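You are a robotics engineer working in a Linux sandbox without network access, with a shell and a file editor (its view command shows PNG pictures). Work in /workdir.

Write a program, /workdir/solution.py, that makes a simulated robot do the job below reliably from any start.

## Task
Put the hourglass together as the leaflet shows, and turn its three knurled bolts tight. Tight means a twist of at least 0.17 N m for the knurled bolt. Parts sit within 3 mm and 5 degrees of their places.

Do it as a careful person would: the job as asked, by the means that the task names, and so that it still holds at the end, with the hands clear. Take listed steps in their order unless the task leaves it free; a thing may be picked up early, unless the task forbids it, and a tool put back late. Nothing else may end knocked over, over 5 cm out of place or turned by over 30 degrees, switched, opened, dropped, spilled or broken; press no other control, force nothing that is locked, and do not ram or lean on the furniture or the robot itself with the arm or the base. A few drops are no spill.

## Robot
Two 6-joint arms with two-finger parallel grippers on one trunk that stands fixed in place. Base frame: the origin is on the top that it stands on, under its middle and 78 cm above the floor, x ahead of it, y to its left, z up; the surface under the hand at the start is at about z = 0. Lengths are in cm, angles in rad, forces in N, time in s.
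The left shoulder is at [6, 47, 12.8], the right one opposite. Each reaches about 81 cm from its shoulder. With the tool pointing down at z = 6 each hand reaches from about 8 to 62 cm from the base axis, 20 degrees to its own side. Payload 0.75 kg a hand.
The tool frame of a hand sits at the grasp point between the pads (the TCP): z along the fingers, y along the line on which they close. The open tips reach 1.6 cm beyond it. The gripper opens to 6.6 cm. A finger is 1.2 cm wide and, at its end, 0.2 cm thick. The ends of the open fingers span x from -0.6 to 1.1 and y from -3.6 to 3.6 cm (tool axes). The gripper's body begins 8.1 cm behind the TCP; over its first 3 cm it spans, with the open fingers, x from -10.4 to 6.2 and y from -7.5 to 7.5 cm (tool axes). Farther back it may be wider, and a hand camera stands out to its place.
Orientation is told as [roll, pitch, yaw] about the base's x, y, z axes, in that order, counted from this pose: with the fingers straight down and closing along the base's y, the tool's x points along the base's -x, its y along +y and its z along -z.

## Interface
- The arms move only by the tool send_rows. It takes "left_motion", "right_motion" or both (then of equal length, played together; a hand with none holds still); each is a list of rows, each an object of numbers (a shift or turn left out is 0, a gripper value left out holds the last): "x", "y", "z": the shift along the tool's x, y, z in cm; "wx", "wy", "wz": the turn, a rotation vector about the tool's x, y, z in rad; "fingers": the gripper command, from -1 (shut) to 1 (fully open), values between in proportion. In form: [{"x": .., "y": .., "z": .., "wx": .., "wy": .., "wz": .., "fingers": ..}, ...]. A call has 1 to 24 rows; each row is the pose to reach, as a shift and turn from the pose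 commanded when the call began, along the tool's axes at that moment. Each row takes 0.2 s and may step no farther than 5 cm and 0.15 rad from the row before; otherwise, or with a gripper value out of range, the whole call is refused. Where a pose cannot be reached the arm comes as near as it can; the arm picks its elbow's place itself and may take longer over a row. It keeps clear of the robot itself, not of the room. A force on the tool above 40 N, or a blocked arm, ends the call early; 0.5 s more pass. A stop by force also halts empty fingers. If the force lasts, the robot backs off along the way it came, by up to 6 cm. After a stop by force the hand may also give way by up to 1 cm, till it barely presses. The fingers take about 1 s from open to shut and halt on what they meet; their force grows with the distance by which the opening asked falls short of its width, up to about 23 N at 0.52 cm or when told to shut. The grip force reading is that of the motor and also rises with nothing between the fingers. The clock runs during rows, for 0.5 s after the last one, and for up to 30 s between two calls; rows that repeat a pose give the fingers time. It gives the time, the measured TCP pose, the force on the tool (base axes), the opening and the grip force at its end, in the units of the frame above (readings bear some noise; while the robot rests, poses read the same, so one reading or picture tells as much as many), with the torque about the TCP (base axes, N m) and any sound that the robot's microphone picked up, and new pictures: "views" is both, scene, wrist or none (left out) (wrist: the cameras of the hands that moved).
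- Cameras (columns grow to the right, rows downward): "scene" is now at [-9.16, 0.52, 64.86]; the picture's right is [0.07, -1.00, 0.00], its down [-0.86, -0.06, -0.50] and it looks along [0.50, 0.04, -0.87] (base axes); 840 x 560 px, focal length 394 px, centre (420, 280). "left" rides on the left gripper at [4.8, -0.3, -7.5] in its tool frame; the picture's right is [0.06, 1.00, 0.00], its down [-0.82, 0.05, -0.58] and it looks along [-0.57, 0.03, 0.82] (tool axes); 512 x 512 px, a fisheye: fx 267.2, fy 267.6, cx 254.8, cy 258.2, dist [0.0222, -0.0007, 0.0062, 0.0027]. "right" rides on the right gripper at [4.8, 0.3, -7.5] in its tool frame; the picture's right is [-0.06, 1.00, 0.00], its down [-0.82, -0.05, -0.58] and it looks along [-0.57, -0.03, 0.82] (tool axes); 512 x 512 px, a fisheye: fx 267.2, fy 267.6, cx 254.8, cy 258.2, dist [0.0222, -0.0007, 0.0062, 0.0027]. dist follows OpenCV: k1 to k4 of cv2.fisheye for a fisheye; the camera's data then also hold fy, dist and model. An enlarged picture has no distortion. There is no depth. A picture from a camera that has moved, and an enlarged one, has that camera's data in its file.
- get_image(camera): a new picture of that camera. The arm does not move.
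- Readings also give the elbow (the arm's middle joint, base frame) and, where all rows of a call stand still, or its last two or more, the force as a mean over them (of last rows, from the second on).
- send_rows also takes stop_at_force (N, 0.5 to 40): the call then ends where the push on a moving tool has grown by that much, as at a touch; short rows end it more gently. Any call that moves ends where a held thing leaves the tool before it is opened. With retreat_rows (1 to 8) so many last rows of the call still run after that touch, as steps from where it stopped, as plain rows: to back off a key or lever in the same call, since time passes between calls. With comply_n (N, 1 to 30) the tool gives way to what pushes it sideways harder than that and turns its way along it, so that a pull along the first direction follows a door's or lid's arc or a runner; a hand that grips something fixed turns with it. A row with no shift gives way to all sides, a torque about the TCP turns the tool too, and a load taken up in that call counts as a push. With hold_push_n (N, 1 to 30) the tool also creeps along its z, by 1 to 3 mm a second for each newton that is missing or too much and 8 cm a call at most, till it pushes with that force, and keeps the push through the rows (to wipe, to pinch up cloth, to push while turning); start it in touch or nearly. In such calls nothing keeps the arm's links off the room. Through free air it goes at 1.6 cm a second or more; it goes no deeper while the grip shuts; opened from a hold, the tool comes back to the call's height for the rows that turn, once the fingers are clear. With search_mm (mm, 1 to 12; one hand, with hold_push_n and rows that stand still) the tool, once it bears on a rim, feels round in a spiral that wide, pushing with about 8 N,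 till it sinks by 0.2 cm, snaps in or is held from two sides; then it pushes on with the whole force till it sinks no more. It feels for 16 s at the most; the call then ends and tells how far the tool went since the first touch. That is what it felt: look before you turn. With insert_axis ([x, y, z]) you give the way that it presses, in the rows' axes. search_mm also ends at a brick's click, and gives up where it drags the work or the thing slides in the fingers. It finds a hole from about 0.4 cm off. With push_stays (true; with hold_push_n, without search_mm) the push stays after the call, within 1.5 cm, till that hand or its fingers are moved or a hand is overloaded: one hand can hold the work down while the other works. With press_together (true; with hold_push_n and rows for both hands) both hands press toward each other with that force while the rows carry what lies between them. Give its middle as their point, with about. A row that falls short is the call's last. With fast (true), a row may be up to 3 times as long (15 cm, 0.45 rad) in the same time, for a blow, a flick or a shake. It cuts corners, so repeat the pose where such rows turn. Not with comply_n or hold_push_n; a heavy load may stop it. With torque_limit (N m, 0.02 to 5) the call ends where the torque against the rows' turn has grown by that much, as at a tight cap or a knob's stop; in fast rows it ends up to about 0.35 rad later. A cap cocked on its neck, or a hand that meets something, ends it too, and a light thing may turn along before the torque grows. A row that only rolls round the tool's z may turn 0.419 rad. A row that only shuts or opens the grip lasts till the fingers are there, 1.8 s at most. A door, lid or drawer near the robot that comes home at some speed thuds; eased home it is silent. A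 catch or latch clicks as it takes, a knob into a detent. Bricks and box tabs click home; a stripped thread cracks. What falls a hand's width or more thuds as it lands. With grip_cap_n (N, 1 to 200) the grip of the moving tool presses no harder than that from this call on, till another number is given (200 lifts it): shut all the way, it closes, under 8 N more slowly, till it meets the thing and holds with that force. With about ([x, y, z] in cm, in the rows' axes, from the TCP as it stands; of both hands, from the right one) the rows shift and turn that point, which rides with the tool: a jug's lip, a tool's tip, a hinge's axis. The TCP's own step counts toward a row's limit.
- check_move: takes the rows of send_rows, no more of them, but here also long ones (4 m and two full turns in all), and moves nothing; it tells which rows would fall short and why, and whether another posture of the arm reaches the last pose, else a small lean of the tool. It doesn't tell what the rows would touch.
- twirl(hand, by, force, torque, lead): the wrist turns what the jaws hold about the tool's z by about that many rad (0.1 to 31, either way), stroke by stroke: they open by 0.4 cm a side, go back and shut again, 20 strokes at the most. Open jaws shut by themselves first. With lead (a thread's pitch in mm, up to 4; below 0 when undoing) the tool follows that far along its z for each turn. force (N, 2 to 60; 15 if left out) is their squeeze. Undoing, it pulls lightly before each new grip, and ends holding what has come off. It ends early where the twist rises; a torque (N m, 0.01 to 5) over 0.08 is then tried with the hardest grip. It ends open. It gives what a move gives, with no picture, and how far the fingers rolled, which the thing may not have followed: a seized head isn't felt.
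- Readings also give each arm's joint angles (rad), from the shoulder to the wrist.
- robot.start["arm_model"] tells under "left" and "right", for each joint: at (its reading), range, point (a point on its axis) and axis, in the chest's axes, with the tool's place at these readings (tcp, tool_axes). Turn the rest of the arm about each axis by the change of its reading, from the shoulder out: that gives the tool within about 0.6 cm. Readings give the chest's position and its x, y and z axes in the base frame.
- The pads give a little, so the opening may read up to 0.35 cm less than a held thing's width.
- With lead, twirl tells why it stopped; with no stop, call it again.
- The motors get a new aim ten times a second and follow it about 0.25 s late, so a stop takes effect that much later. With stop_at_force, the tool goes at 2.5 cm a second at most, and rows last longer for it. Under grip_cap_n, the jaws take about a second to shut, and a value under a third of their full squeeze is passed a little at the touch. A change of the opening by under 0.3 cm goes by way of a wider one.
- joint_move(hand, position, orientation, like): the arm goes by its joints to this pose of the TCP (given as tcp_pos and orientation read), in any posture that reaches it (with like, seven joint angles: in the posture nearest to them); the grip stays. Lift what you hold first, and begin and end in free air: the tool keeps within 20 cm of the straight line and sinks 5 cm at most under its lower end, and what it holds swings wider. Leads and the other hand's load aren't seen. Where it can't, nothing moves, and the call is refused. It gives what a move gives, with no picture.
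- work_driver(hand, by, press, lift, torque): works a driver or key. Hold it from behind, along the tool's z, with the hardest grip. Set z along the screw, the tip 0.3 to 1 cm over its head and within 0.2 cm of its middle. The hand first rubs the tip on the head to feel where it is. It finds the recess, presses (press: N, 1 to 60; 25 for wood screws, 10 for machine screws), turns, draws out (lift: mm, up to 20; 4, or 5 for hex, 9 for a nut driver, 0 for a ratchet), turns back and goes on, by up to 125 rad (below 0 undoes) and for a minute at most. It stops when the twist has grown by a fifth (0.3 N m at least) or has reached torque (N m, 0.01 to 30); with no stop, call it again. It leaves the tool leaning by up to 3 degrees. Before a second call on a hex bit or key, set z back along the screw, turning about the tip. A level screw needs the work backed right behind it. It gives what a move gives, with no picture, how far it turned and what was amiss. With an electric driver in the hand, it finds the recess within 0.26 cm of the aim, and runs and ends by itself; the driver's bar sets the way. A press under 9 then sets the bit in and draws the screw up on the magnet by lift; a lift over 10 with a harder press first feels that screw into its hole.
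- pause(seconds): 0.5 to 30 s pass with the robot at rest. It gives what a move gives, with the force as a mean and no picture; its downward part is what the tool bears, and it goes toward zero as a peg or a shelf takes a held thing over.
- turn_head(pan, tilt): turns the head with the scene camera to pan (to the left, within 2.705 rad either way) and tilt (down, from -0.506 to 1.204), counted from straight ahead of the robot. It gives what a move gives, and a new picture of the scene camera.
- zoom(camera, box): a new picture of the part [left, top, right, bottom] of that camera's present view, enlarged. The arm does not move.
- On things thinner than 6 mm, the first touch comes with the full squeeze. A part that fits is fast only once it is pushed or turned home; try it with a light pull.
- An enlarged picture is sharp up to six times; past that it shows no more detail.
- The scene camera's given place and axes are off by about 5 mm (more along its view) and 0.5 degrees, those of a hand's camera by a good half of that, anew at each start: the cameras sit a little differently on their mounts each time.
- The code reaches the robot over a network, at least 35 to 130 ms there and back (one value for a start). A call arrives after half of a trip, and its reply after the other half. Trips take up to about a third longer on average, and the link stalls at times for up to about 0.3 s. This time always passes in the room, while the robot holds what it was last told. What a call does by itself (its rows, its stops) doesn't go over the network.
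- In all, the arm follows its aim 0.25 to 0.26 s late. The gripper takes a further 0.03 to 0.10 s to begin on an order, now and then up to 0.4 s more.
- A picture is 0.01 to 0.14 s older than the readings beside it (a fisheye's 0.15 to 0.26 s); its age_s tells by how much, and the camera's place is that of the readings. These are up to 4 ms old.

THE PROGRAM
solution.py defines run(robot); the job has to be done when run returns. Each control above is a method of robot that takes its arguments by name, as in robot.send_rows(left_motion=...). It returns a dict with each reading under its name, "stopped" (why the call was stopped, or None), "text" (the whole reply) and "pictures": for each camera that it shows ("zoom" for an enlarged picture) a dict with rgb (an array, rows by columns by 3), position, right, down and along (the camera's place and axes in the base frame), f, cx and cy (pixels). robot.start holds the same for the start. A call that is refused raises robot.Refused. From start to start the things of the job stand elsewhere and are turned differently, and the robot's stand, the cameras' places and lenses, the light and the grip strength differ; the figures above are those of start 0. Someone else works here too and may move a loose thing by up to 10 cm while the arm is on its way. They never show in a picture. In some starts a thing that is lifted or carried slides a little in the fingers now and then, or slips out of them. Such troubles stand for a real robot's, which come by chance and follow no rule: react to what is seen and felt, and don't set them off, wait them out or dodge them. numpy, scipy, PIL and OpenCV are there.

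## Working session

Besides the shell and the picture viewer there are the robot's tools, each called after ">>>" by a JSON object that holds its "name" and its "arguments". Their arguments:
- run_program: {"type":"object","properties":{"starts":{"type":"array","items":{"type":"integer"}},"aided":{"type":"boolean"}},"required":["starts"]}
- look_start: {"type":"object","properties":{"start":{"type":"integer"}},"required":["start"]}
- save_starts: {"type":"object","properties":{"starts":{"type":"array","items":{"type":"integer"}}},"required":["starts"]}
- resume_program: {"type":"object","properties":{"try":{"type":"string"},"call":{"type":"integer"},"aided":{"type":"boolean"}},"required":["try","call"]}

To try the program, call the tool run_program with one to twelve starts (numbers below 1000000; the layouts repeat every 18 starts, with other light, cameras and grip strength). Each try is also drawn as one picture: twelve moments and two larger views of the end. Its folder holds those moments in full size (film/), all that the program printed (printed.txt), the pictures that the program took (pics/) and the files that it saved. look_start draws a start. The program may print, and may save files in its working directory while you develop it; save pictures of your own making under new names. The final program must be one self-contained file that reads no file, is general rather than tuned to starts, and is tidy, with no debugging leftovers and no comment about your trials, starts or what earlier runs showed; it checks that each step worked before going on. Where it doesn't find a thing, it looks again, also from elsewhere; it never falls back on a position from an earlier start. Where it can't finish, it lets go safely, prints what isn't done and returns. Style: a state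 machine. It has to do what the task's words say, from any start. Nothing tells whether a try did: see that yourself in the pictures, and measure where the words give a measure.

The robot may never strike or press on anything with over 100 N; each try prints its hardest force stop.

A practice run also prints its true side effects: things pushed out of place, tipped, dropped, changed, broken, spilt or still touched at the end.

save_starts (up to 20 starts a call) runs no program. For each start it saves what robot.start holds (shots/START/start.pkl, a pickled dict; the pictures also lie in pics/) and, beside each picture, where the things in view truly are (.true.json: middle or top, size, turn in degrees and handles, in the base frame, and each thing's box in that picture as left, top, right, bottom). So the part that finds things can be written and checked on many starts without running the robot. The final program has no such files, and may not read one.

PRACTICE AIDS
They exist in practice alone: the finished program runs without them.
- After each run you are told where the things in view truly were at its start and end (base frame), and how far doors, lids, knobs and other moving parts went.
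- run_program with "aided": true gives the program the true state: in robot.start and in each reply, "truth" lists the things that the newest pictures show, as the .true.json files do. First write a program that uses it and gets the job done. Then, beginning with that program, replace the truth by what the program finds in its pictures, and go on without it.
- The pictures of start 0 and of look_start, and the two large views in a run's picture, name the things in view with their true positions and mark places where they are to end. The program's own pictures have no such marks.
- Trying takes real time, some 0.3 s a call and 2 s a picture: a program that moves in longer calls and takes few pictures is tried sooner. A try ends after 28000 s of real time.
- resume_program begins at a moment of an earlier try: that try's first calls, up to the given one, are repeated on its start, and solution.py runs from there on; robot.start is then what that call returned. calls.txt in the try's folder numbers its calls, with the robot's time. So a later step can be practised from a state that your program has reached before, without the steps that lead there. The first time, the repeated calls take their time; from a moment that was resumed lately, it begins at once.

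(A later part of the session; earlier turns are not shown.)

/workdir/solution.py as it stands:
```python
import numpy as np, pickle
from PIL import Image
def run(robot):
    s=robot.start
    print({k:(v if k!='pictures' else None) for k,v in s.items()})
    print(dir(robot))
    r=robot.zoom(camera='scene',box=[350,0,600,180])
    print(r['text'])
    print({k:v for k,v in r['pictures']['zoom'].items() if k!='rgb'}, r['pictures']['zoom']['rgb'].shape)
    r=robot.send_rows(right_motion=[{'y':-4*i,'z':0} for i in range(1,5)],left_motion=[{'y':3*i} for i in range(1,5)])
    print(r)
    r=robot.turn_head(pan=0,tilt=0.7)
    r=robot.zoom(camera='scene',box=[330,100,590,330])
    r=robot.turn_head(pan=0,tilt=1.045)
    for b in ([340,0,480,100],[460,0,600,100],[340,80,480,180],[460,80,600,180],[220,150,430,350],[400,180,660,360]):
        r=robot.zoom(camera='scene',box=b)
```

View /tmp/g0.png

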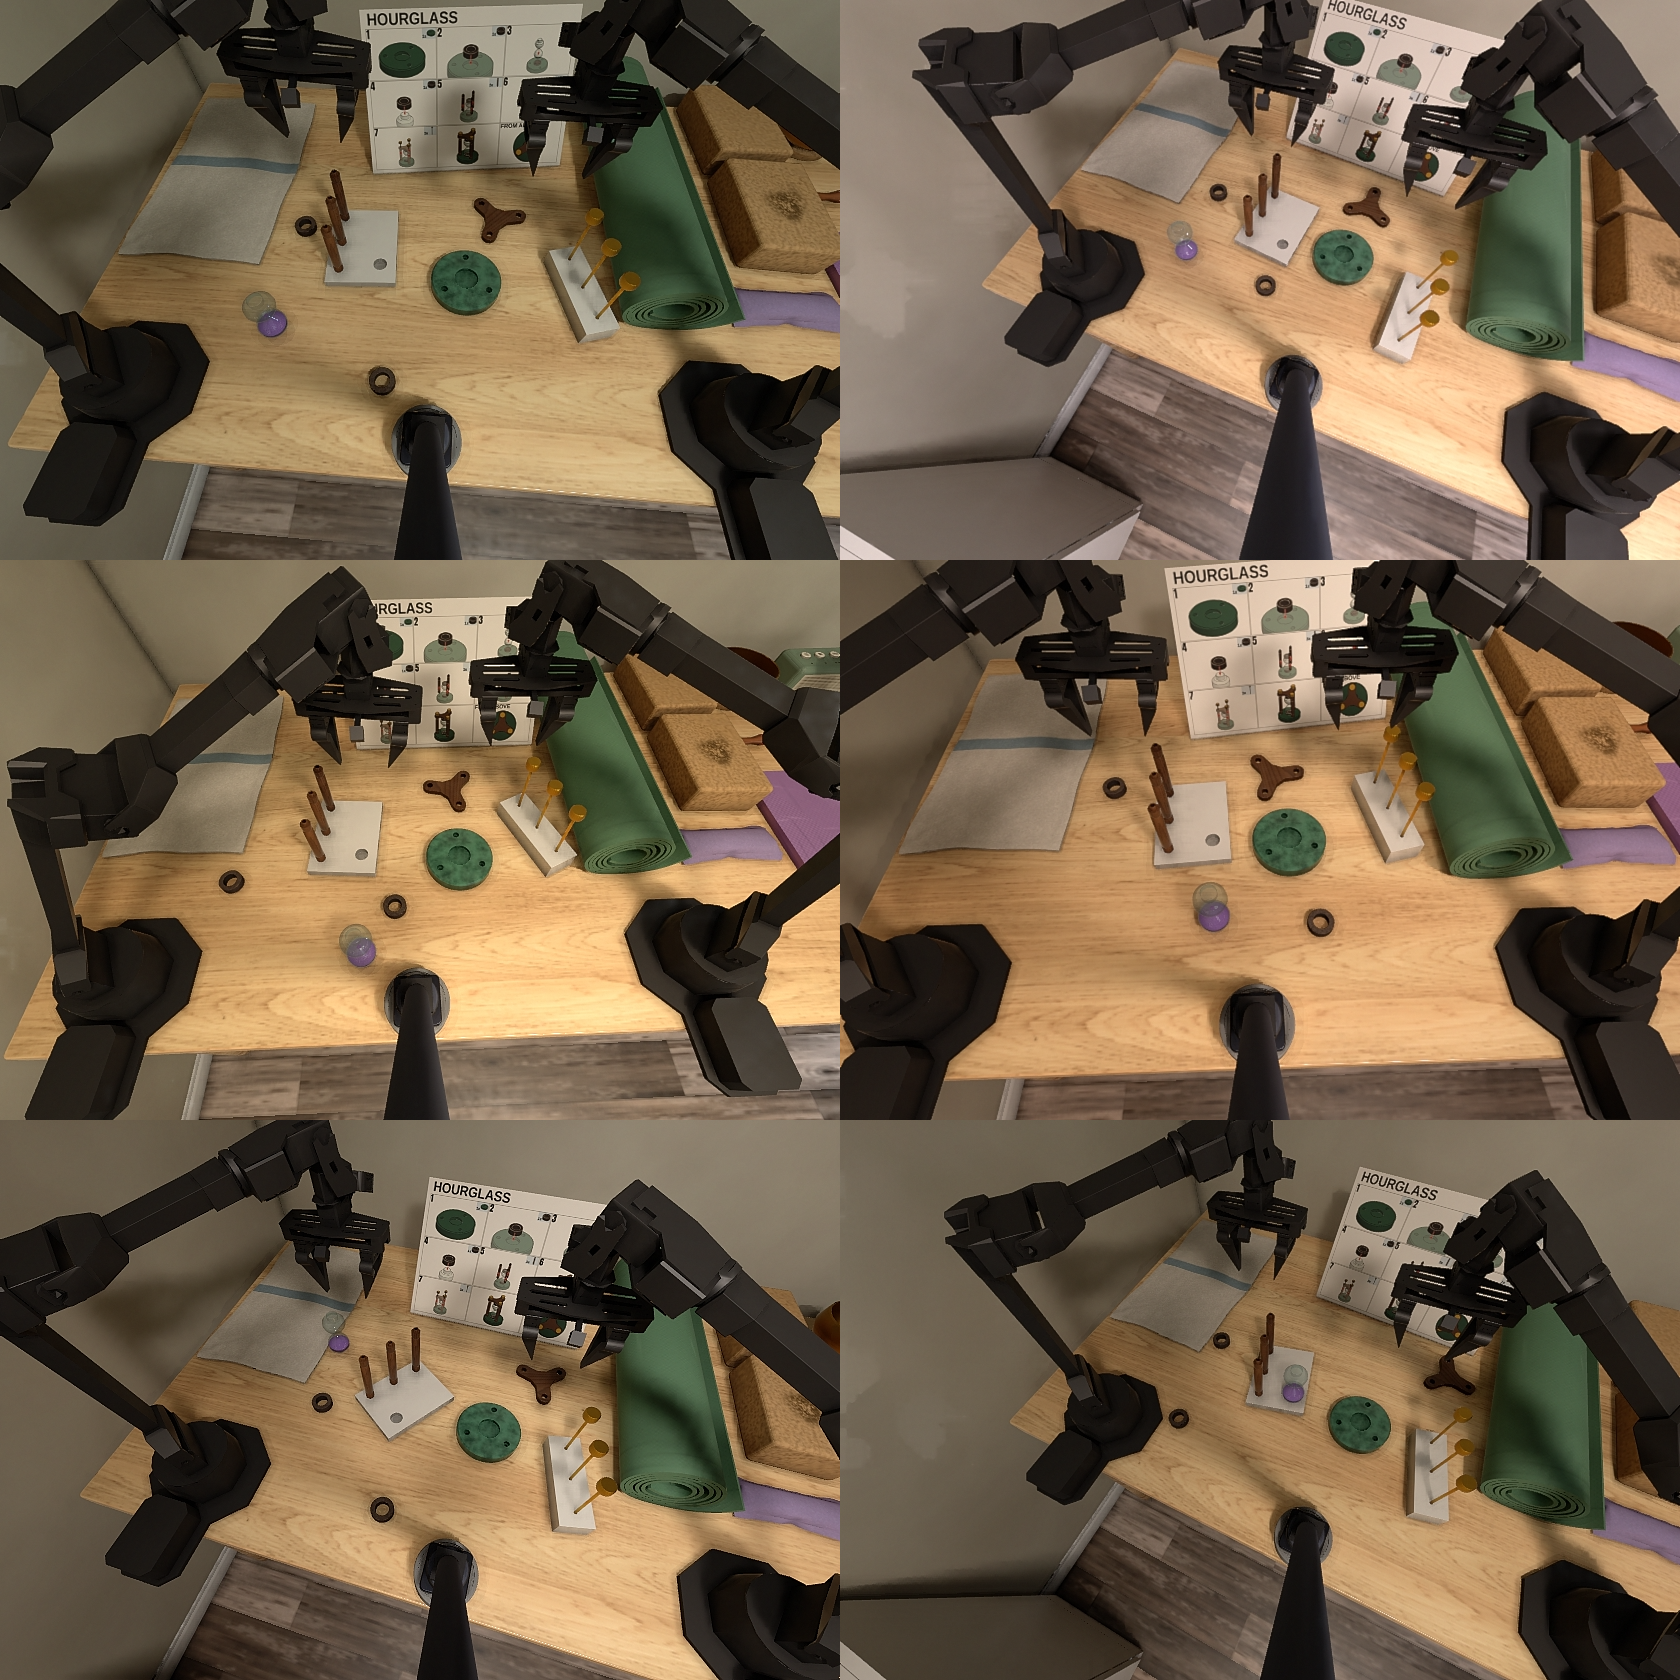

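View /tmp/g1.png

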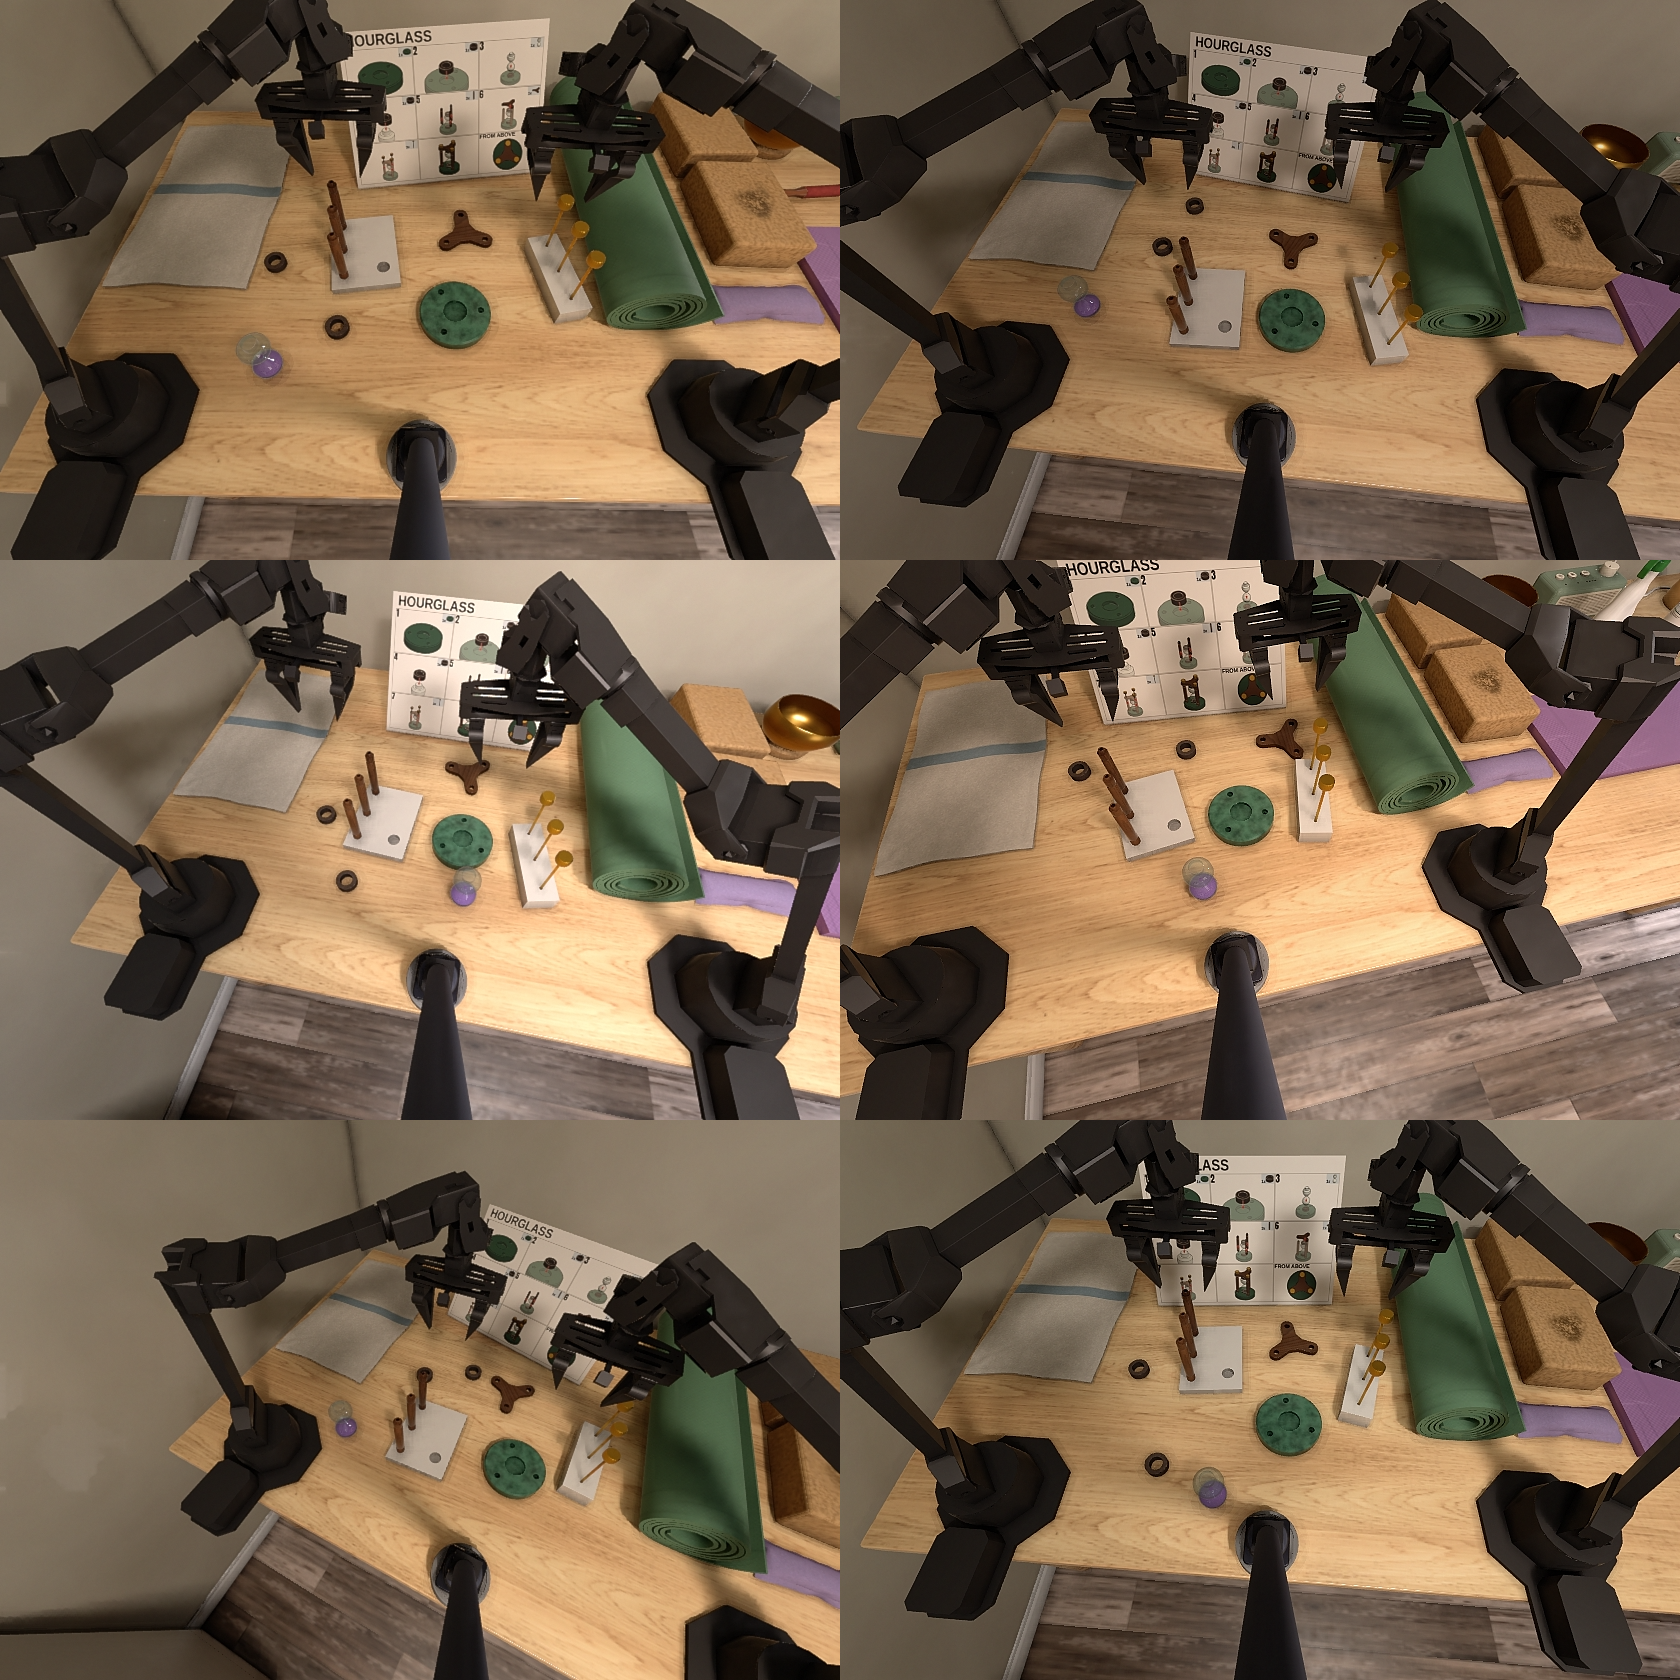

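View /tmp/g2.png

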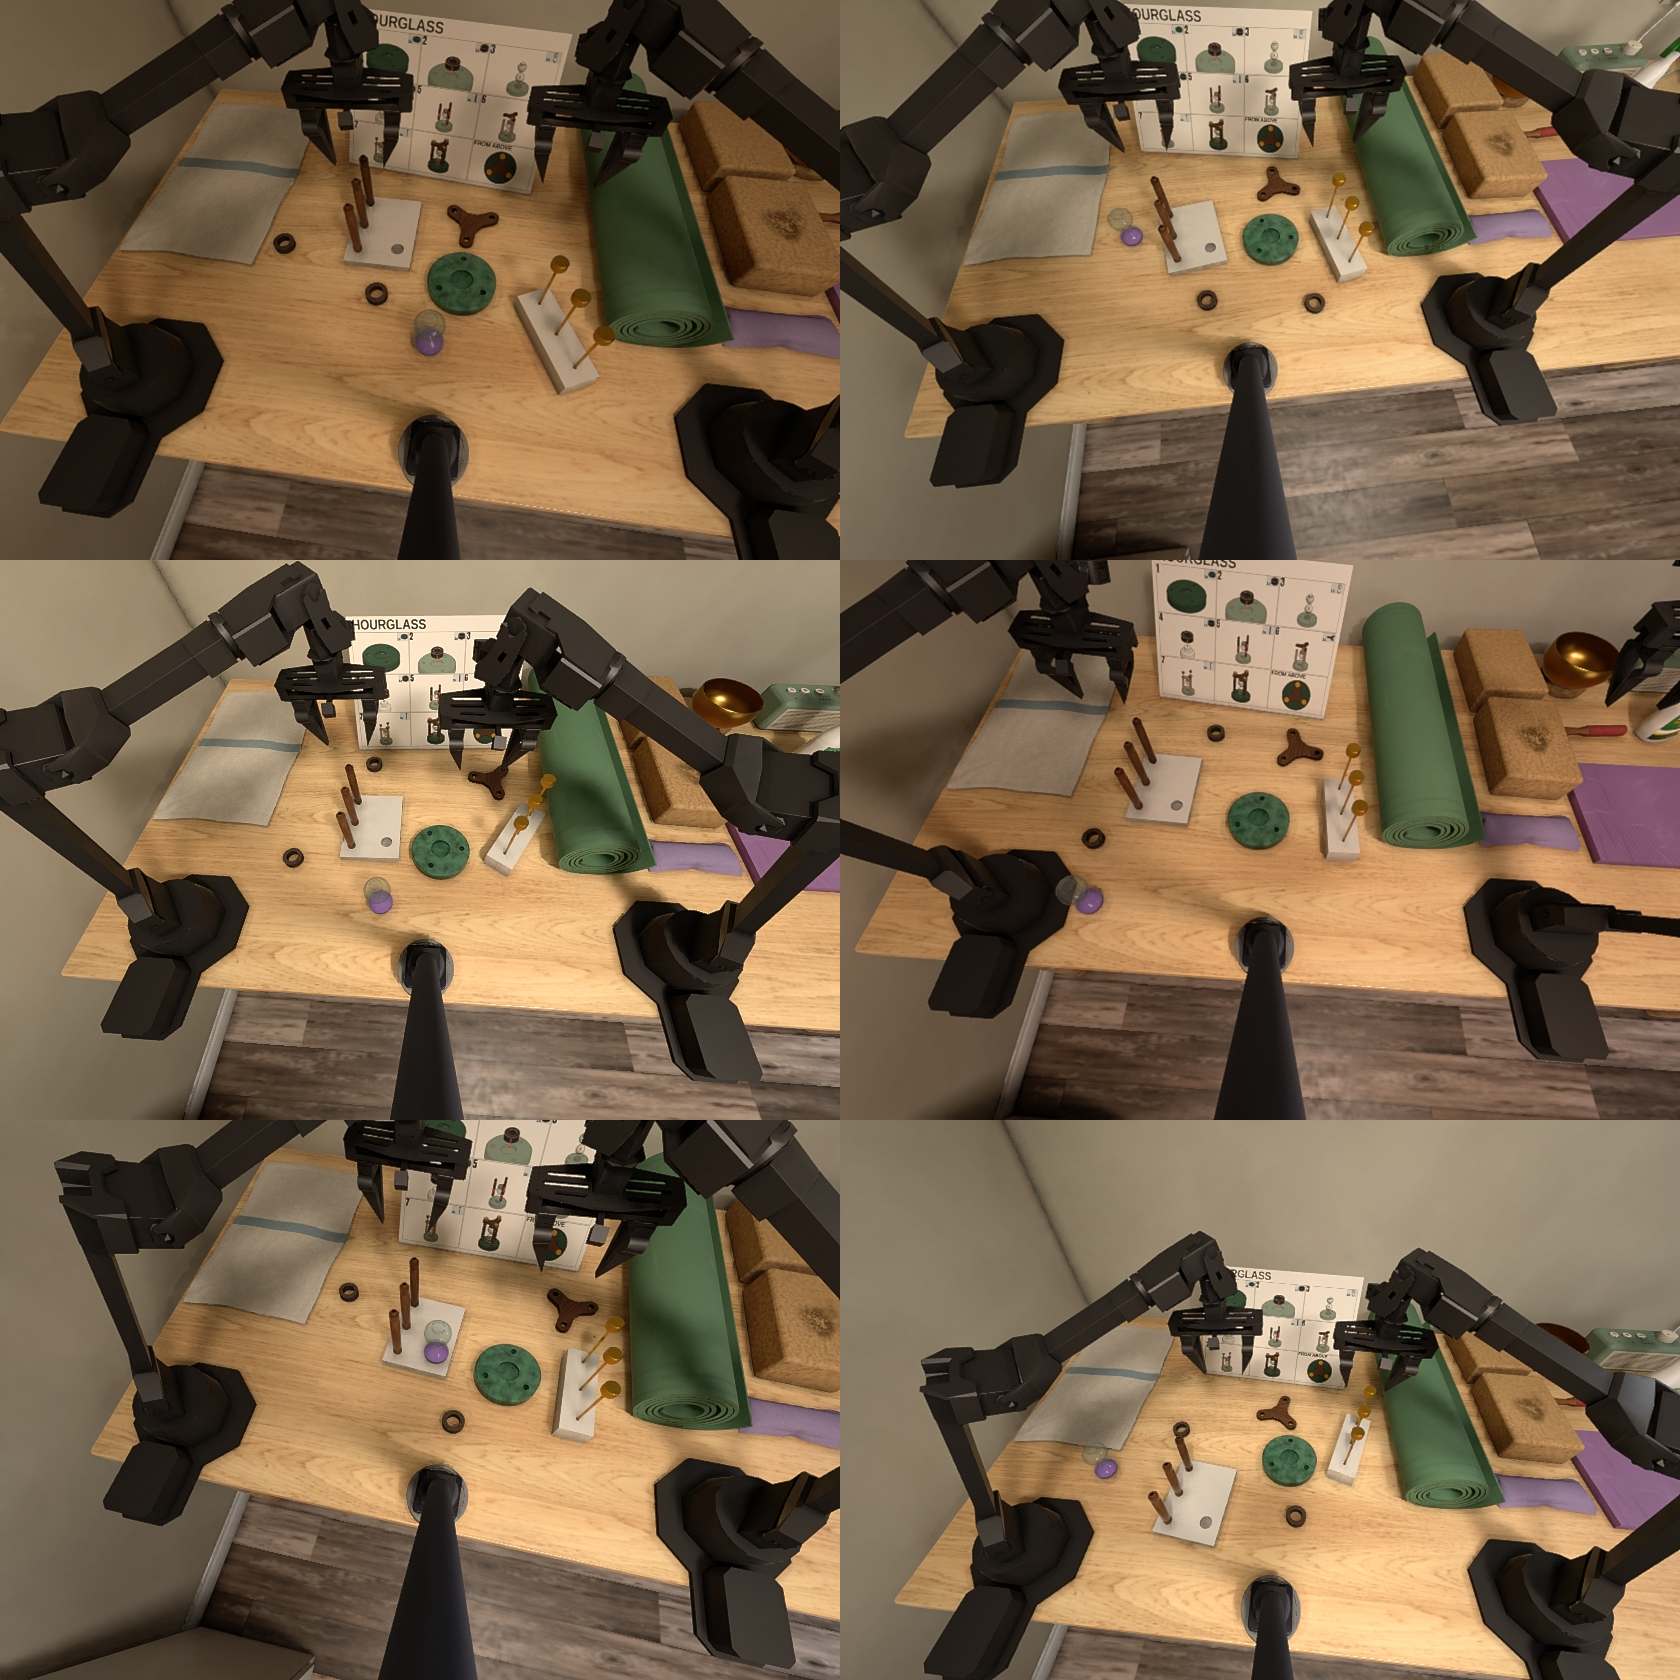

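```bash
mkdir -p /workdir/dev; cd /workdir; cat > dev/xlib.py <<'E'
import numpy as np, pickle, math
from scipy.spatial.transform import Rotation as Rot
R0=np.diag([-1.,1,-1])
def ori(r,p,y): return Rot.from_euler('xyz',[r,p,y]).as_matrix()@R0
class X:
    def __init__(s,robot):
        s.robot=robot; s.last=robot.start; s.log=[]
        s.cmd={h:s.pose(h) for h in('left','right')}
    def pose(s,h): return ori(*s.last[h+'_orientation']),np.array(s.last[h+'_tcp_pos'])
    def call(s,name,tag=None,**kw):
        r=getattr(s.robot,name)(**kw)
        if 'clock' in r and 'left_tcp_pos' in r: s.last=r
        s.log.append(dict(name=name,tag=tag,kw=kw,r={k:v for k,v in r.items()},last={k:v for k,v in s.last.items() if k!='pictures'},cmd=dict(s.cmd)))
        return r
    def go(s,h,p,R=None,fingers=None,step=3.,hold=0,tag=None,**kw):
        Rc,pc=s.cmd[h]
        if R is None: R=Rc
        p=np.array(p,float)
        d=Rc.T@(p-pc); w=Rot.from_matrix(Rc.T@R).as_rotvec()
        n=max(1,math.ceil(np.linalg.norm(d)/step),math.ceil(np.linalg.norm(w)/0.14))
        if n+hold>24:
            s.go(h,(p+pc)/2,Rc@Rot.from_rotvec(w/2).as_matrix(),fingers,step,0,tag,**kw)
            return s.go(h,p,R,fingers,step,hold,tag,**kw)
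        rows=[]
        for i in list(range(1,n+1))+[n]*hold:
            row=dict(zip(('x','y','z','wx','wy','wz'),map(float,np.r_[d,w]*i/n)))
            if fingers is not None: row['fingers']=fingers
            rows.append(row)
        s.cmd[h]=(R,p)
        r=s.call('send_rows',tag,**{h+'_motion':rows},**kw)
        if r['stopped']: print('STOP',r['stopped'])
        return r
    def show(s,h,txt=''):
        l=s.last
        print(txt,'t',l['clock'],'cmd',s.cmd[h][1].round(2),'rd',l[h+'_tcp_pos'],l[h+'_orientation'],'F',l[h+'_ft_force'],'T',l[h+'_ft_torque'],'gap',l[h+'_finger_gap'],l[h+'_grasp_force'])
    def save(s): pickle.dump(s.log,open('log.pkl','wb'))
E
cat > dev/e1.py <<'E'
def run(robot):
    x=X(robot)
    x.go('right',[32,-35,32],ori(0,0,0)); x.show('right')
    x.go('left',[31,17,28],ori(0,0,0)); x.show('left')
    x.go('left',[28,-5,28]); x.show('left')
    x.go('left',[28,-5,12],views='both'); x.show('left')
    r=x.call('zoom',camera='left',box=[156,20,356,220]); print(r['text'],{k:v for k,v in r['pictures']['zoom'].items() if k!='rgb'},r['pictures']['zoom']['rgb'].shape)
    r=x.call('zoom',camera='left',box=[0,0,512,512]); print(r['text'],{k:v for k,v in r['pictures']['zoom'].items() if k!='rgb'})
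    r=x.call('zoom',camera='left',box=[106,0,406,300]); print(r['text'],{k:v for k,v in r['pictures']['zoom'].items() if k!='rgb'})
    for ax in range(3):
      for sg in (1,-1):
        for k in range(8):
            p=x.cmd['left'][1].copy(); p[ax]+=0.15*sg
            x.go('left',p); x.show('left',f'ax{ax}')
    x.call('pause',seconds=3); x.show('left','pause')
    x.go('left',[28,-5,7],views='wrist'); x.show('left')
    r=x.call('zoom',camera='left',box=[106,20,406,320])
    x.go('left',[28,-5,25]); x.show('left')
    x.go('left',[22,18,25]); x.show('left')
    x.go('left',[28.7,18,19],views='wrist'); x.show('left')
    r=x.call('zoom',camera='left',box=[156,60,356,260])
    x.go('left',[28.7,18,25]);
    x.go('left',[16.8,27.3,25]);
    x.go('left',[16.8,27.3,15],views='wrist');x.show('left')
    r=x.call('zoom',camera='left',box=[156,60,356,260])
    x.go('left',[16.8,27.3,25]);
    # side views with the right hand
    x.go('right',[30,-15,30]);
    x.go('right',[28,-3,22],ori(0.0,0,0));
    x.go('right',[28,2,12],ori(0.9,0,0)@Rot.from_rotvec([0,0,-np.pi/2]).as_matrix(),views='both');x.show('right')
    r=x.call('zoom',camera='right',box=[106,106,406,406])
    x.save()
E
cat dev/xlib.py dev/e1.py > solution.py
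```

```text
(no output)
```

>>> {"name": "run_program", "arguments": {"starts": [0], "aided": true}}

```text
start 0: the program ran to its end; ended at 68 s after 71 calls; force stops 0; side effects: none; picture: runs/003_start0/film.png
truly, at the start (base frame, cm): hourglass base middle [28.3, -5.4, 1.3], turned -87.0 degrees; dark cork ring middle [8.9, 7.6, 0.9], turned -57.0 degrees; dark cork ring middle [38.9, 26.8, 0.9], turned -47.0 degrees; sand glass middle [16.8, 27.3, 5.6], turned -3.0 degrees; walnut pillar middle [28.7, 18.1, 8.2], turned -86.0 degrees; walnut pillar middle [34.6, 18.5, 8.2], turned -86.0 degrees; walnut pillar middle [40.6, 18.9, 8.2], turned -86.0 degrees; three-armed top plate middle [45.0, -10.7, 0.6], turned -49.0 degrees; knurled bolt middle [21.6, -27.3, 8.5], turned -74.0 degrees; knurled bolt middle [27.3, -25.7, 8.5], turned -74.0 degrees; knurled bolt middle [33.1, -24.1, 8.5], turned -74.0 degrees; bolt block middle [27.2, -25.7, 2.0], turned -74.0 degrees; peg board middle [34.9, 14.5, 2.0], turned -86.0 degrees; rolled green yoga mat middle [52.5, -38.8, 6.1], its own corners [[83.0, -35.7, 5.6], [22.0, -35.7, 5.5], [22.0, -50.2, 6.1], [83.0, -50.2, 6.2]], 11% lying open; leaflet middle [67.4, -4.1, 13.3], turned -82.0 degrees
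truly, at the end (base frame, cm): hourglass base middle [28.3, -5.4, 1.3], turned -87.0 degrees; dark cork ring middle [8.9, 7.6, 0.9], turned -57.0 degrees; dark cork ring middle [38.9, 26.8, 0.9], turned -47.0 degrees; sand glass middle [16.8, 27.3, 5.6], turned -3.0 degrees; walnut pillar middle [28.7, 18.1, 8.2], turned -86.0 degrees; walnut pillar middle [34.6, 18.5, 8.2], turned -86.0 degrees; walnut pillar middle [40.6, 18.9, 8.2], turned -86.0 degrees; three-armed top plate middle [45.0, -10.7, 0.6], turned -49.0 degrees; knurled bolt middle [21.6, -27.3, 8.5], turned -74.0 degrees; knurled bolt middle [27.3, -25.7, 8.5], turned -74.0 degrees; knurled bolt middle [33.1, -24.1, 8.5], turned -74.0 degrees; peg board middle [34.9, 14.5, 2.0], turned -86.0 degrees; bolt block middle [27.2, -25.7, 2.0], turned -74.0 degrees; leaflet middle [67.4, -4.1, 13.3], turned -82.0 degrees; hand towel middle [54.1, 47.0, 0.3], its own corners [[29.7, 61.5, 0.4], [29.5, 33.8, 0.4], [77.7, 33.1, 0.4], [77.9, 60.7, 0.3]], 100% lying open
.04, 0.01] gap 6.61 0.1
ax2 t 36.4 cmd [28.   -5.   12.75] rd [29.14, 3.52, 12.4] [0.002, 0.0, 0.002] F [-1.0, 3.0, -1.7] T [-0.07, -0.05, -0.01] gap 6.61 0.0
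ax2 t 37.2 cmd [28.  -5.  12.9] rd [29.15, 3.46, 12.6] [0.0, 0.0, 0.002] F [-2.3, 3.6, -1.6] T [-0.13, -0.01, -0.01] gap 6.61 0.0
ax2 t 38.0 cmd [28.   -5.   13.05] rd [29.15, 3.47, 12.61] [0.002, 0.0, 0.002] F [-1.2, 2.5, -1.1] T [-0.12, -0.04, 0.01] gap 6.61 0.0
ax2 t 38.8 cmd [28.  -5.  13.2] rd [29.19, 3.4, 12.85] [0.0, 0.0, 0.002] F [-1.4, 3.4, -1.2] T [-0.11, -0.05, 0.0] gap 6.61 0.1
ax2 t 39.6 cmd [28.   -5.   13.05] rd [29.19, 3.39, 12.86] [0.0, -0.002, 0.002] F [0.0, 0.6, -0.6] T [0.02, 0.01, 0.0] gap 6.61 0.0
ax2 t 40.4 cmd [28.  -5.  12.9] rd [29.2, 3.36, 12.85] [-0.002, -0.002, 0.002] F [0.0, -0.5, 0.6] T [0.12, 0.07, 0.03] gap 6.61 0.1
ax2 t 41.2 cmd [28.   -5.   12.75] rd [29.21, 3.33, 12.77] [-0.003, -0.004, 0.0] F [0.7, -0.8, 2.1] T [0.1, 0.05, 0.02] gap 6.61 0.1
ax2 t 42.0 cmd [28.  -5.  12.6] rd [29.21, 3.33, 12.67] [-0.003, -0.004, 0.0] F [0.3, -1.4, 2.1] T [0.09, 0.06, 0.01] gap 6.61 0.0
ax2 t 42.8 cmd [28.   -5.   12.45] rd [29.21, 3.31, 12.65] [-0.005, -0.004, 0.0] F [0.2, 0.0, 0.7] T [0.09, 0.05, 0.02] gap 6.61 0.0
ax2 t 43.5 cmd [28.  -5.  12.3] rd [29.23, 3.28, 12.62] [-0.005, -0.004, 0.0] F [-0.1, 0.6, 1.3] T [0.09, 0.07, 0.02] gap 6.61 0.0
ax2 t 44.4 cmd [28.   -5.   12.15] rd [29.23, 3.25, 12.51] [-0.007, -0.005, 0.0] F [0.4, -0.8, 1.3] T [0.11, 0.08, -0.01] gap 6.61 0.0
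ax2 t 45.1 cmd [28. -5. 12.] rd [29.24, 3.26, 12.32] [-0.007, -0.005, 0.0] F [1.3, -0.7, 0.6] T [0.14, 0.05, 0.03] gap 6.61 0.1
pause t 48.7 cmd [28. -5. 12.] rd [29.19, 3.29, 12.21] [-0.005, -0.003, 0.0] F [0.6, 0.1, 1.3] T [0.06, 0.06, -0.02] gap 6.61 0.1
 t 49.7 cmd [28. -5.  7.] rd [29.26, 3.11, 7.71] [-0.01, -0.007, 0.0] F [0.1, -0.4, 0.7] T [0.08, 0.05, -0.03] gap 6.61 0.0
 t 51.6 cmd [28. -5. 25.] rd [28.96, 3.65, 25.0] [-0.009, -0.005, 0.0] F [-3.1, 5.2, -2.8] T [-0.07, -0.03, 0.0] gap 6.61 0.0
 t 53.8 cmd [22. 18. 25.] rd [23.23, 25.88, 24.37] [0.005, 0.005, 0.002] F [2.4, -2.7, 1.3] T [0.05, 0.04, 0.01] gap 6.61 0.0
 t 55.0 cmd [28.7 18.  19. ] rd [29.49, 26.42, 19.51] [-0.014, -0.01, 0.0] F [0.7, -0.5, 0.2] T [0.07, 0.06, 0.01] gap 6.61 0.1
 t 59.3 cmd [16.8 27.3 15. ] rd [17.83, 35.91, 15.12] [-0.014, -0.007, 0.002] F [0.7, -1.2, 1.2] T [0.06, 0.09, 0.01] gap 6.61 0.1
 t 67.5 cmd [28.  2. 12.] rd [27.99, 2.13, 12.92] [-0.028, -0.907, 1.592] F [0.6, 0.3, 0.7] T [-0.01, -0.05, -0.06] gap 6.6 0.0
```

```bash
cd /workdir; cut -c1-420 runs/003_start0/printed.txt | head -26; ls runs/003_start0 runs/003_start0/pics | tr '\n' ' '; python3 -c "
import pickle
L=pickle.load(open('runs/003_start0/log.pkl','rb'))
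for l in L[:4]: print(l['r']['text'][-700:]); print('--')
"
```

```text
 t 2.0 cmd [ 32. -35.  32.] rd [32.33, -35.02, 31.72] [0.008, 0.004, -0.002] F [2.4, 0.1, 2.8] T [0.03, -0.09, 0.0] gap 6.6 0.0
 t 3.0 cmd [31. 17. 28.] rd [31.31, 16.71, 27.33] [0.021, 0.019, -0.002] F [2.1, -3.0, 2.9] T [0.08, 0.1, -0.02] gap 6.61 0.1
 t 4.9 cmd [28. -5. 28.] rd [29.21, 3.56, 28.37] [-0.009, -0.005, -0.002] F [-0.8, 2.2, -0.3] T [-0.1, -0.01, -0.01] gap 6.61 0.1
 t 6.8 cmd [28. -5. 12.] rd [29.21, 3.53, 10.59] [0.026, 0.014, 0.0] F [2.8, -5.3, 0.3] T [0.06, 0.09, 0.01] gap 6.61 0.0
1.70 times; it has an f, cx and cy of its own {'position': array([24.59,  3.21, 18.03]), 'right': array([-0.0591,  0.9979,  0.0268]), 'down': array([0.8249, 0.0337, 0.5643]), 'along': array([ 0.5622,  0.0554, -0.8251]), 'f': 454.7, 'cx': 252.6, 'cy': 577.1, 'age_s': 0.23} (512, 512, 3)
0.45 times; it has an f, cx and cy of its own {'position': array([24.59,  3.21, 18.02]), 'right': array([-0.0591,  0.9979,  0.0267]), 'down': array([0.8249, 0.0337, 0.5643]), 'along': array([ 0.5622,  0.0553, -0.8251]), 'f': 119.4, 'cx': 255.8, 'cy': 255.8, 'age_s': 0.253}
1.03 times; it has an f, cx and cy of its own {'position': array([24.58,  3.21, 18.02]), 'right': array([-0.0591,  0.9979,  0.0267]), 'down': array([0.8248, 0.0337, 0.5643]), 'along': array([ 0.5622,  0.0553, -0.8251]), 'f': 275.7, 'cx': 253.1, 'cy': 452.1, 'age_s': 0.253}
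ax0 t 7.9 cmd [28.15 -5.   12.  ] rd [29.19, 3.51, 10.53] [0.026, 0.014, 0.0] F [1.3, -2.8, -0.4] T [0.08, 0.02, -0.02] gap 6.61 0.1
ax0 t 8.7 cmd [28.3 -5.  12. ] rd [29.2, 3.5, 10.55] [0.024, 0.012, 0.0] F [0.6, -0.6, -0.9] T [0.05, 0.05, -0.01] gap 6.61 0.0
ax0 t 9.5 cmd [28.45 -5.   12.  ] rd [29.47, 3.41, 10.81] [0.018, 0.008, 0.002] F [-0.1, 1.7, -1.9] T [-0.08, 0.0, 0.01] gap 6.61 0.1
ax0 t 10.3 cmd [28.6 -5.  12. ] rd [29.61, 3.39, 10.93] [0.014, 0.007, 0.002] F [-1.0, 1.4, -2.0] T [-0.1, -0.07, -0.01] gap 6.61 0.0
ax0 t 11.1 cmd [28.75 -5.   12.  ] rd [29.71, 3.39, 10.96] [0.012, 0.007, 0.002] F [-1.5, 1.9, -1.4] T [-0.09, -0.03, 0.03] gap 6.61 0.0
ax0 t 11.9 cmd [28.9 -5.  12. ] rd [29.91, 3.3, 11.37] [0.007, 0.004, 0.002] F [-2.3, 3.3, -1.2] T [-0.08, -0.04, -0.01] gap 6.61 0.0
ax0 t 12.7 cmd [29.05 -5.   12.  ] rd [30.05, 3.38, 11.37] [0.007, 0.004, 0.002] F [0.9, 0.4, -1.1] T [0.02, -0.01, 0.03] gap 6.61 0.1
ax0 t 13.5 cmd [29.2 -5.  12. ] rd [30.16, 3.34, 11.43] [0.005, 0.002, 0.002] F [-2.4, 2.2, -0.6] T [-0.11, -0.01, -0.01] gap 6.61 0.2
ax0 t 14.3 cmd [29.05 -5.   12.  ] rd [30.16, 3.33, 11.44] [0.004, 0.002, 0.002] F [-1.1, 2.3, -0.5] T [-0.07, -0.04, 0.03] gap 6.61 0.1
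ax0 t 15.1 cmd [28.9 -5.  12. ] rd [30.16, 3.33, 11.46] [0.004, 0.002, 0.002] F [-0.3, 0.5, -0.5] T [-0.07, -0.06, -0.02] gap 6.61 0.0
ax0 t 15.8 cmd [28.75 -5.   12.  ] rd [29.99, 3.41, 11.3] [0.009, 0.003, 0.0] F [1.5, -2.3, 1.0] T [0.09, 0.02, 0.02] gap 6.61 0.2
ax0 t 16.6 cmd [28.6 -5.  12. ] rd [29.96, 3.38, 11.31] [0.009, 0.003, 0.0] F [1.2, -2.6, 0.6] T [0.06, 0.04, -0.03] gap 6.61 0.0
ax0 t 17.4 cmd [28.45 -5.   12.  ] rd [29.78, 3.32, 11.19] [0.01, 0.005, 0.0] F [2.3, -3.1, -0.9] T [0.13, 0.04, -0.06] gap 6.61 0.0
ax0 t 18.2 cmd [28.3 -5.  12. ] rd [29.63, 3.45, 11.01] [0.016, 0.007, 0.0] F [3.1, -3.3, 1.1] T [0.13, 0.06, -0.05] gap 6.61 0.1
ax0 t 19.0 cmd [28.15 -5.   12.  ] rd [29.58, 3.42, 10.94] [0.016, 0.007, 0.002] F [2.5, -4.4, 0.9] T [0.08, 0.06, -0.04] gap 6.61 0.0
ax0 t 19.8 cmd [28. -5. 12.] rd [29.31, 3.37, 10.84] [0.018, 0.009, 0.002] F [2.0, -2.6, 0.1] T [0.04, 0.0, -0.02] gap 6.61 0.0
ax1 t 20.6 cmd [28.   -4.85 12.  ] rd [29.26, 3.42, 10.71] [0.019, 0.01, 0.002] F [1.8, -4.6, 1.3] T [0.12, 0.08, -0.01] gap 6.61 0.1
ax1 t 21.4 cmd [28.  -4.7 12. ] rd [29.14, 3.62, 10.38] [0.026, 0.012, 0.002] F [2.5, -4.7, 0.3] T [0.06, 0.04, 0.01] gap 6.61 0.0
ax1 t 22.2 cmd [28.   -4.55 12.  ] rd [29.1, 3.71, 10.32] [0.028, 0.014, 0.002] F [2.8, -5.1, 0.0] T [0.08, 0.1, -0.03] gap 6.61 0.1
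runs/003_start0: calls.txt film film.png log.pkl pics printed.txt solution.py  runs/003_start0/pics: 000_left.json 000_left.png 000_right.json 000_right.png 000_scene.json 000_scene.png 004_left.json 004_left.png 004_scene.json 004_scene.png 005_zoom.json 005_zoom.png 006_zoom.json 006_zoom.png 007_zoom.json 007_zoom.png 064_left.json 064_left.png 065_zoom.json 065_zoom.png 069_left.json 069_left.png 070_zoom.json 070_zoom.png 074_left.json 074_left.png 075_zoom.json 075_zoom.png 080_right.json 080_right.png 080_scene.json 080_scene.png 081_zoom.json 081_zoom.png ft_force: [-0.6, -0.1, 0.1]
left_ft_torque: [0.04, -0.03, 0.01]
left_finger_gap: 6.61
left_grasp_force: 0.1
left_joint angles: [0.873, 0.168, 0.0, 1.059, 0.003, 1.925, 0.871]
left_elbow: [13.16, 38.37, 41.24]
right_tcp_pos: [32.33, -35.02, 31.72]
right_orientation: [0.008, 0.004, -0.002]
right_ft_force: [2.4, 0.1, 2.8]
right_ft_torque: [0.03, -0.09, 0.0]
right_finger_gap: 6.6
right_grasp_force: 0.0
right_joint angles: [0.421, -0.192, 0.0, 1.484, 0.01, 1.852, 0.424]
right_elbow: [6.07, -46.96, 43.66]
right joints allow a turn about the tool's z of: [2.618, -3.316]
chest position: [0.01, -0.01, 12.8]
chest axes: [[1.0, 0.0, 0.0], [0.0, 1.0, 0.0], [0.0, 0.0, 1.0]]
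head pan, tilt: [0.075, 1.045]
--
t_ft_force: [2.1, -3.0, 2.9]
left_ft_torque: [0.08, 0.1, -0.02]
left_finger_gap: 6.61
left_grasp_force: 0.1
left_joint angles: [0.873, 0.159, 0.0, 1.218, 0.003, 1.794, 0.871]
left_elbow: [12.83, 38.85, 41.72]
right_tcp_pos: [32.35, -35.15, 31.71]
right_orientation: [0.008, 0.005, -0.004]
right_ft_force: [2.9, 1.4, 1.4]
right_ft_torque: [0.02, -0.03, -0.02]
right_finger_gap: 6.6
right_grasp_force: 0.0
right_joint angles: [0.417, -0.194, 0.0, 1.484, 0.01, 1.854, 0.422]
right_elbow: [6.07, -46.96, 43.66]
left joints allow a turn about the tool's z of: [3.84, -2.094]
chest position: [0.01, -0.01, 12.8]
chest axes: [[1.0, 0.0, 0.0], [0.0, 1.0, 0.0], [0.0, 0.0, 1.0]]
head pan, tilt: [0.075, 1.045]
--
, 0.0, 0.255, 0.002, 2.159, 1.079]
left_elbow: [17.4, 25.68, 31.18]
left hand out of reach, approached as far as the arm can: row 6 (row 6: joint 5 at its end (1 is at the shoulder); short by 2.9 cm and 0.0 rad)
right_tcp_pos: [32.32, -35.17, 31.7]
right_orientation: [0.008, 0.005, -0.004]
right_ft_force: [3.5, 0.5, 2.6]
right_ft_torque: [0.04, -0.07, 0.01]
right_finger_gap: 6.6
right_grasp_force: 0.1
right_joint angles: [0.415, -0.194, 0.0, 1.485, 0.01, 1.854, 0.422]
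right_elbow: [5.98, -47.2, 43.13]
left joints allow a turn about the tool's z of: [4.014, -1.92]
chest position: [0.01, -0.01, 12.8]
chest axes: [[1.0, 0.0, 0.0], [0.0, 1.0, 0.0], [0.0, 0.0, 1.0]]
head pan, tilt: [0.075, 1.045]
--

left_ft_force: [2.8, -5.3, 0.3]
left_ft_torque: [0.06, 0.09, 0.01]
left_finger_gap: 6.61
left_grasp_force: 0.0
left_joint angles: [1.08, 0.531, 0.0, 1.21, 0.0, 1.429, 1.079]
left_elbow: [15.69, 29.41, 35.79]
right_tcp_pos: [32.27, -35.15, 31.68]
right_orientation: [0.009, 0.007, -0.003]
right_ft_force: [2.6, 1.3, 1.6]
right_ft_torque: [-0.04, -0.05, -0.03]
right_finger_gap: 6.6
right_grasp_force: 0.2
right_joint angles: [0.415, -0.195, 0.0, 1.487, 0.01, 1.854, 0.422]
right_elbow: [5.98, -47.2, 43.13]
left joints allow a turn about the tool's z of: [4.014, -1.92]
chest position: [0.01, -0.01, 12.8]
chest axes: [[1.0, 0.0, 0.0], [0.0, 1.0, 0.0], [0.0, 0.0, 1.0]]
head pan, tilt: [0.075, 1.045]
--
```

```bash
cd /workdir; cat > dev/mont.py <<'E'
import sys
from PIL import Image
def mont(files,cols,out='/tmp/a.png',h=None):
    ims=[Image.open(f).convert('RGB') if isinstance(f,str) else Image.fromarray(f) for f in files]
    if h: ims=[i.resize((int(i.width*h/i.height),h),Image.LANCZOS) for i in ims]
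    w=max(i.width for i in ims); hh=max(i.height for i in ims)
    W=Image.new('RGB',(w*cols,hh*((len(ims)+cols-1)//cols)))
    for k,i in enumerate(ims): W.paste(i,((k%cols)*w,(k//cols)*hh))
    W.save(out)
if __name__=='__main__':
    import glob
    d=glob.glob(f'/workdir/runs/{sys.argv[1]}*')[0]
    mont([glob.glob(f'{d}/pics/{a}*.png')[0] for a in sys.argv[3:]],int(sys.argv[2]))
E
python3 dev/mont.py 003 3 004_left 064_left 065 069 070 075 080_right 081 007
```

```text
(no output)
```

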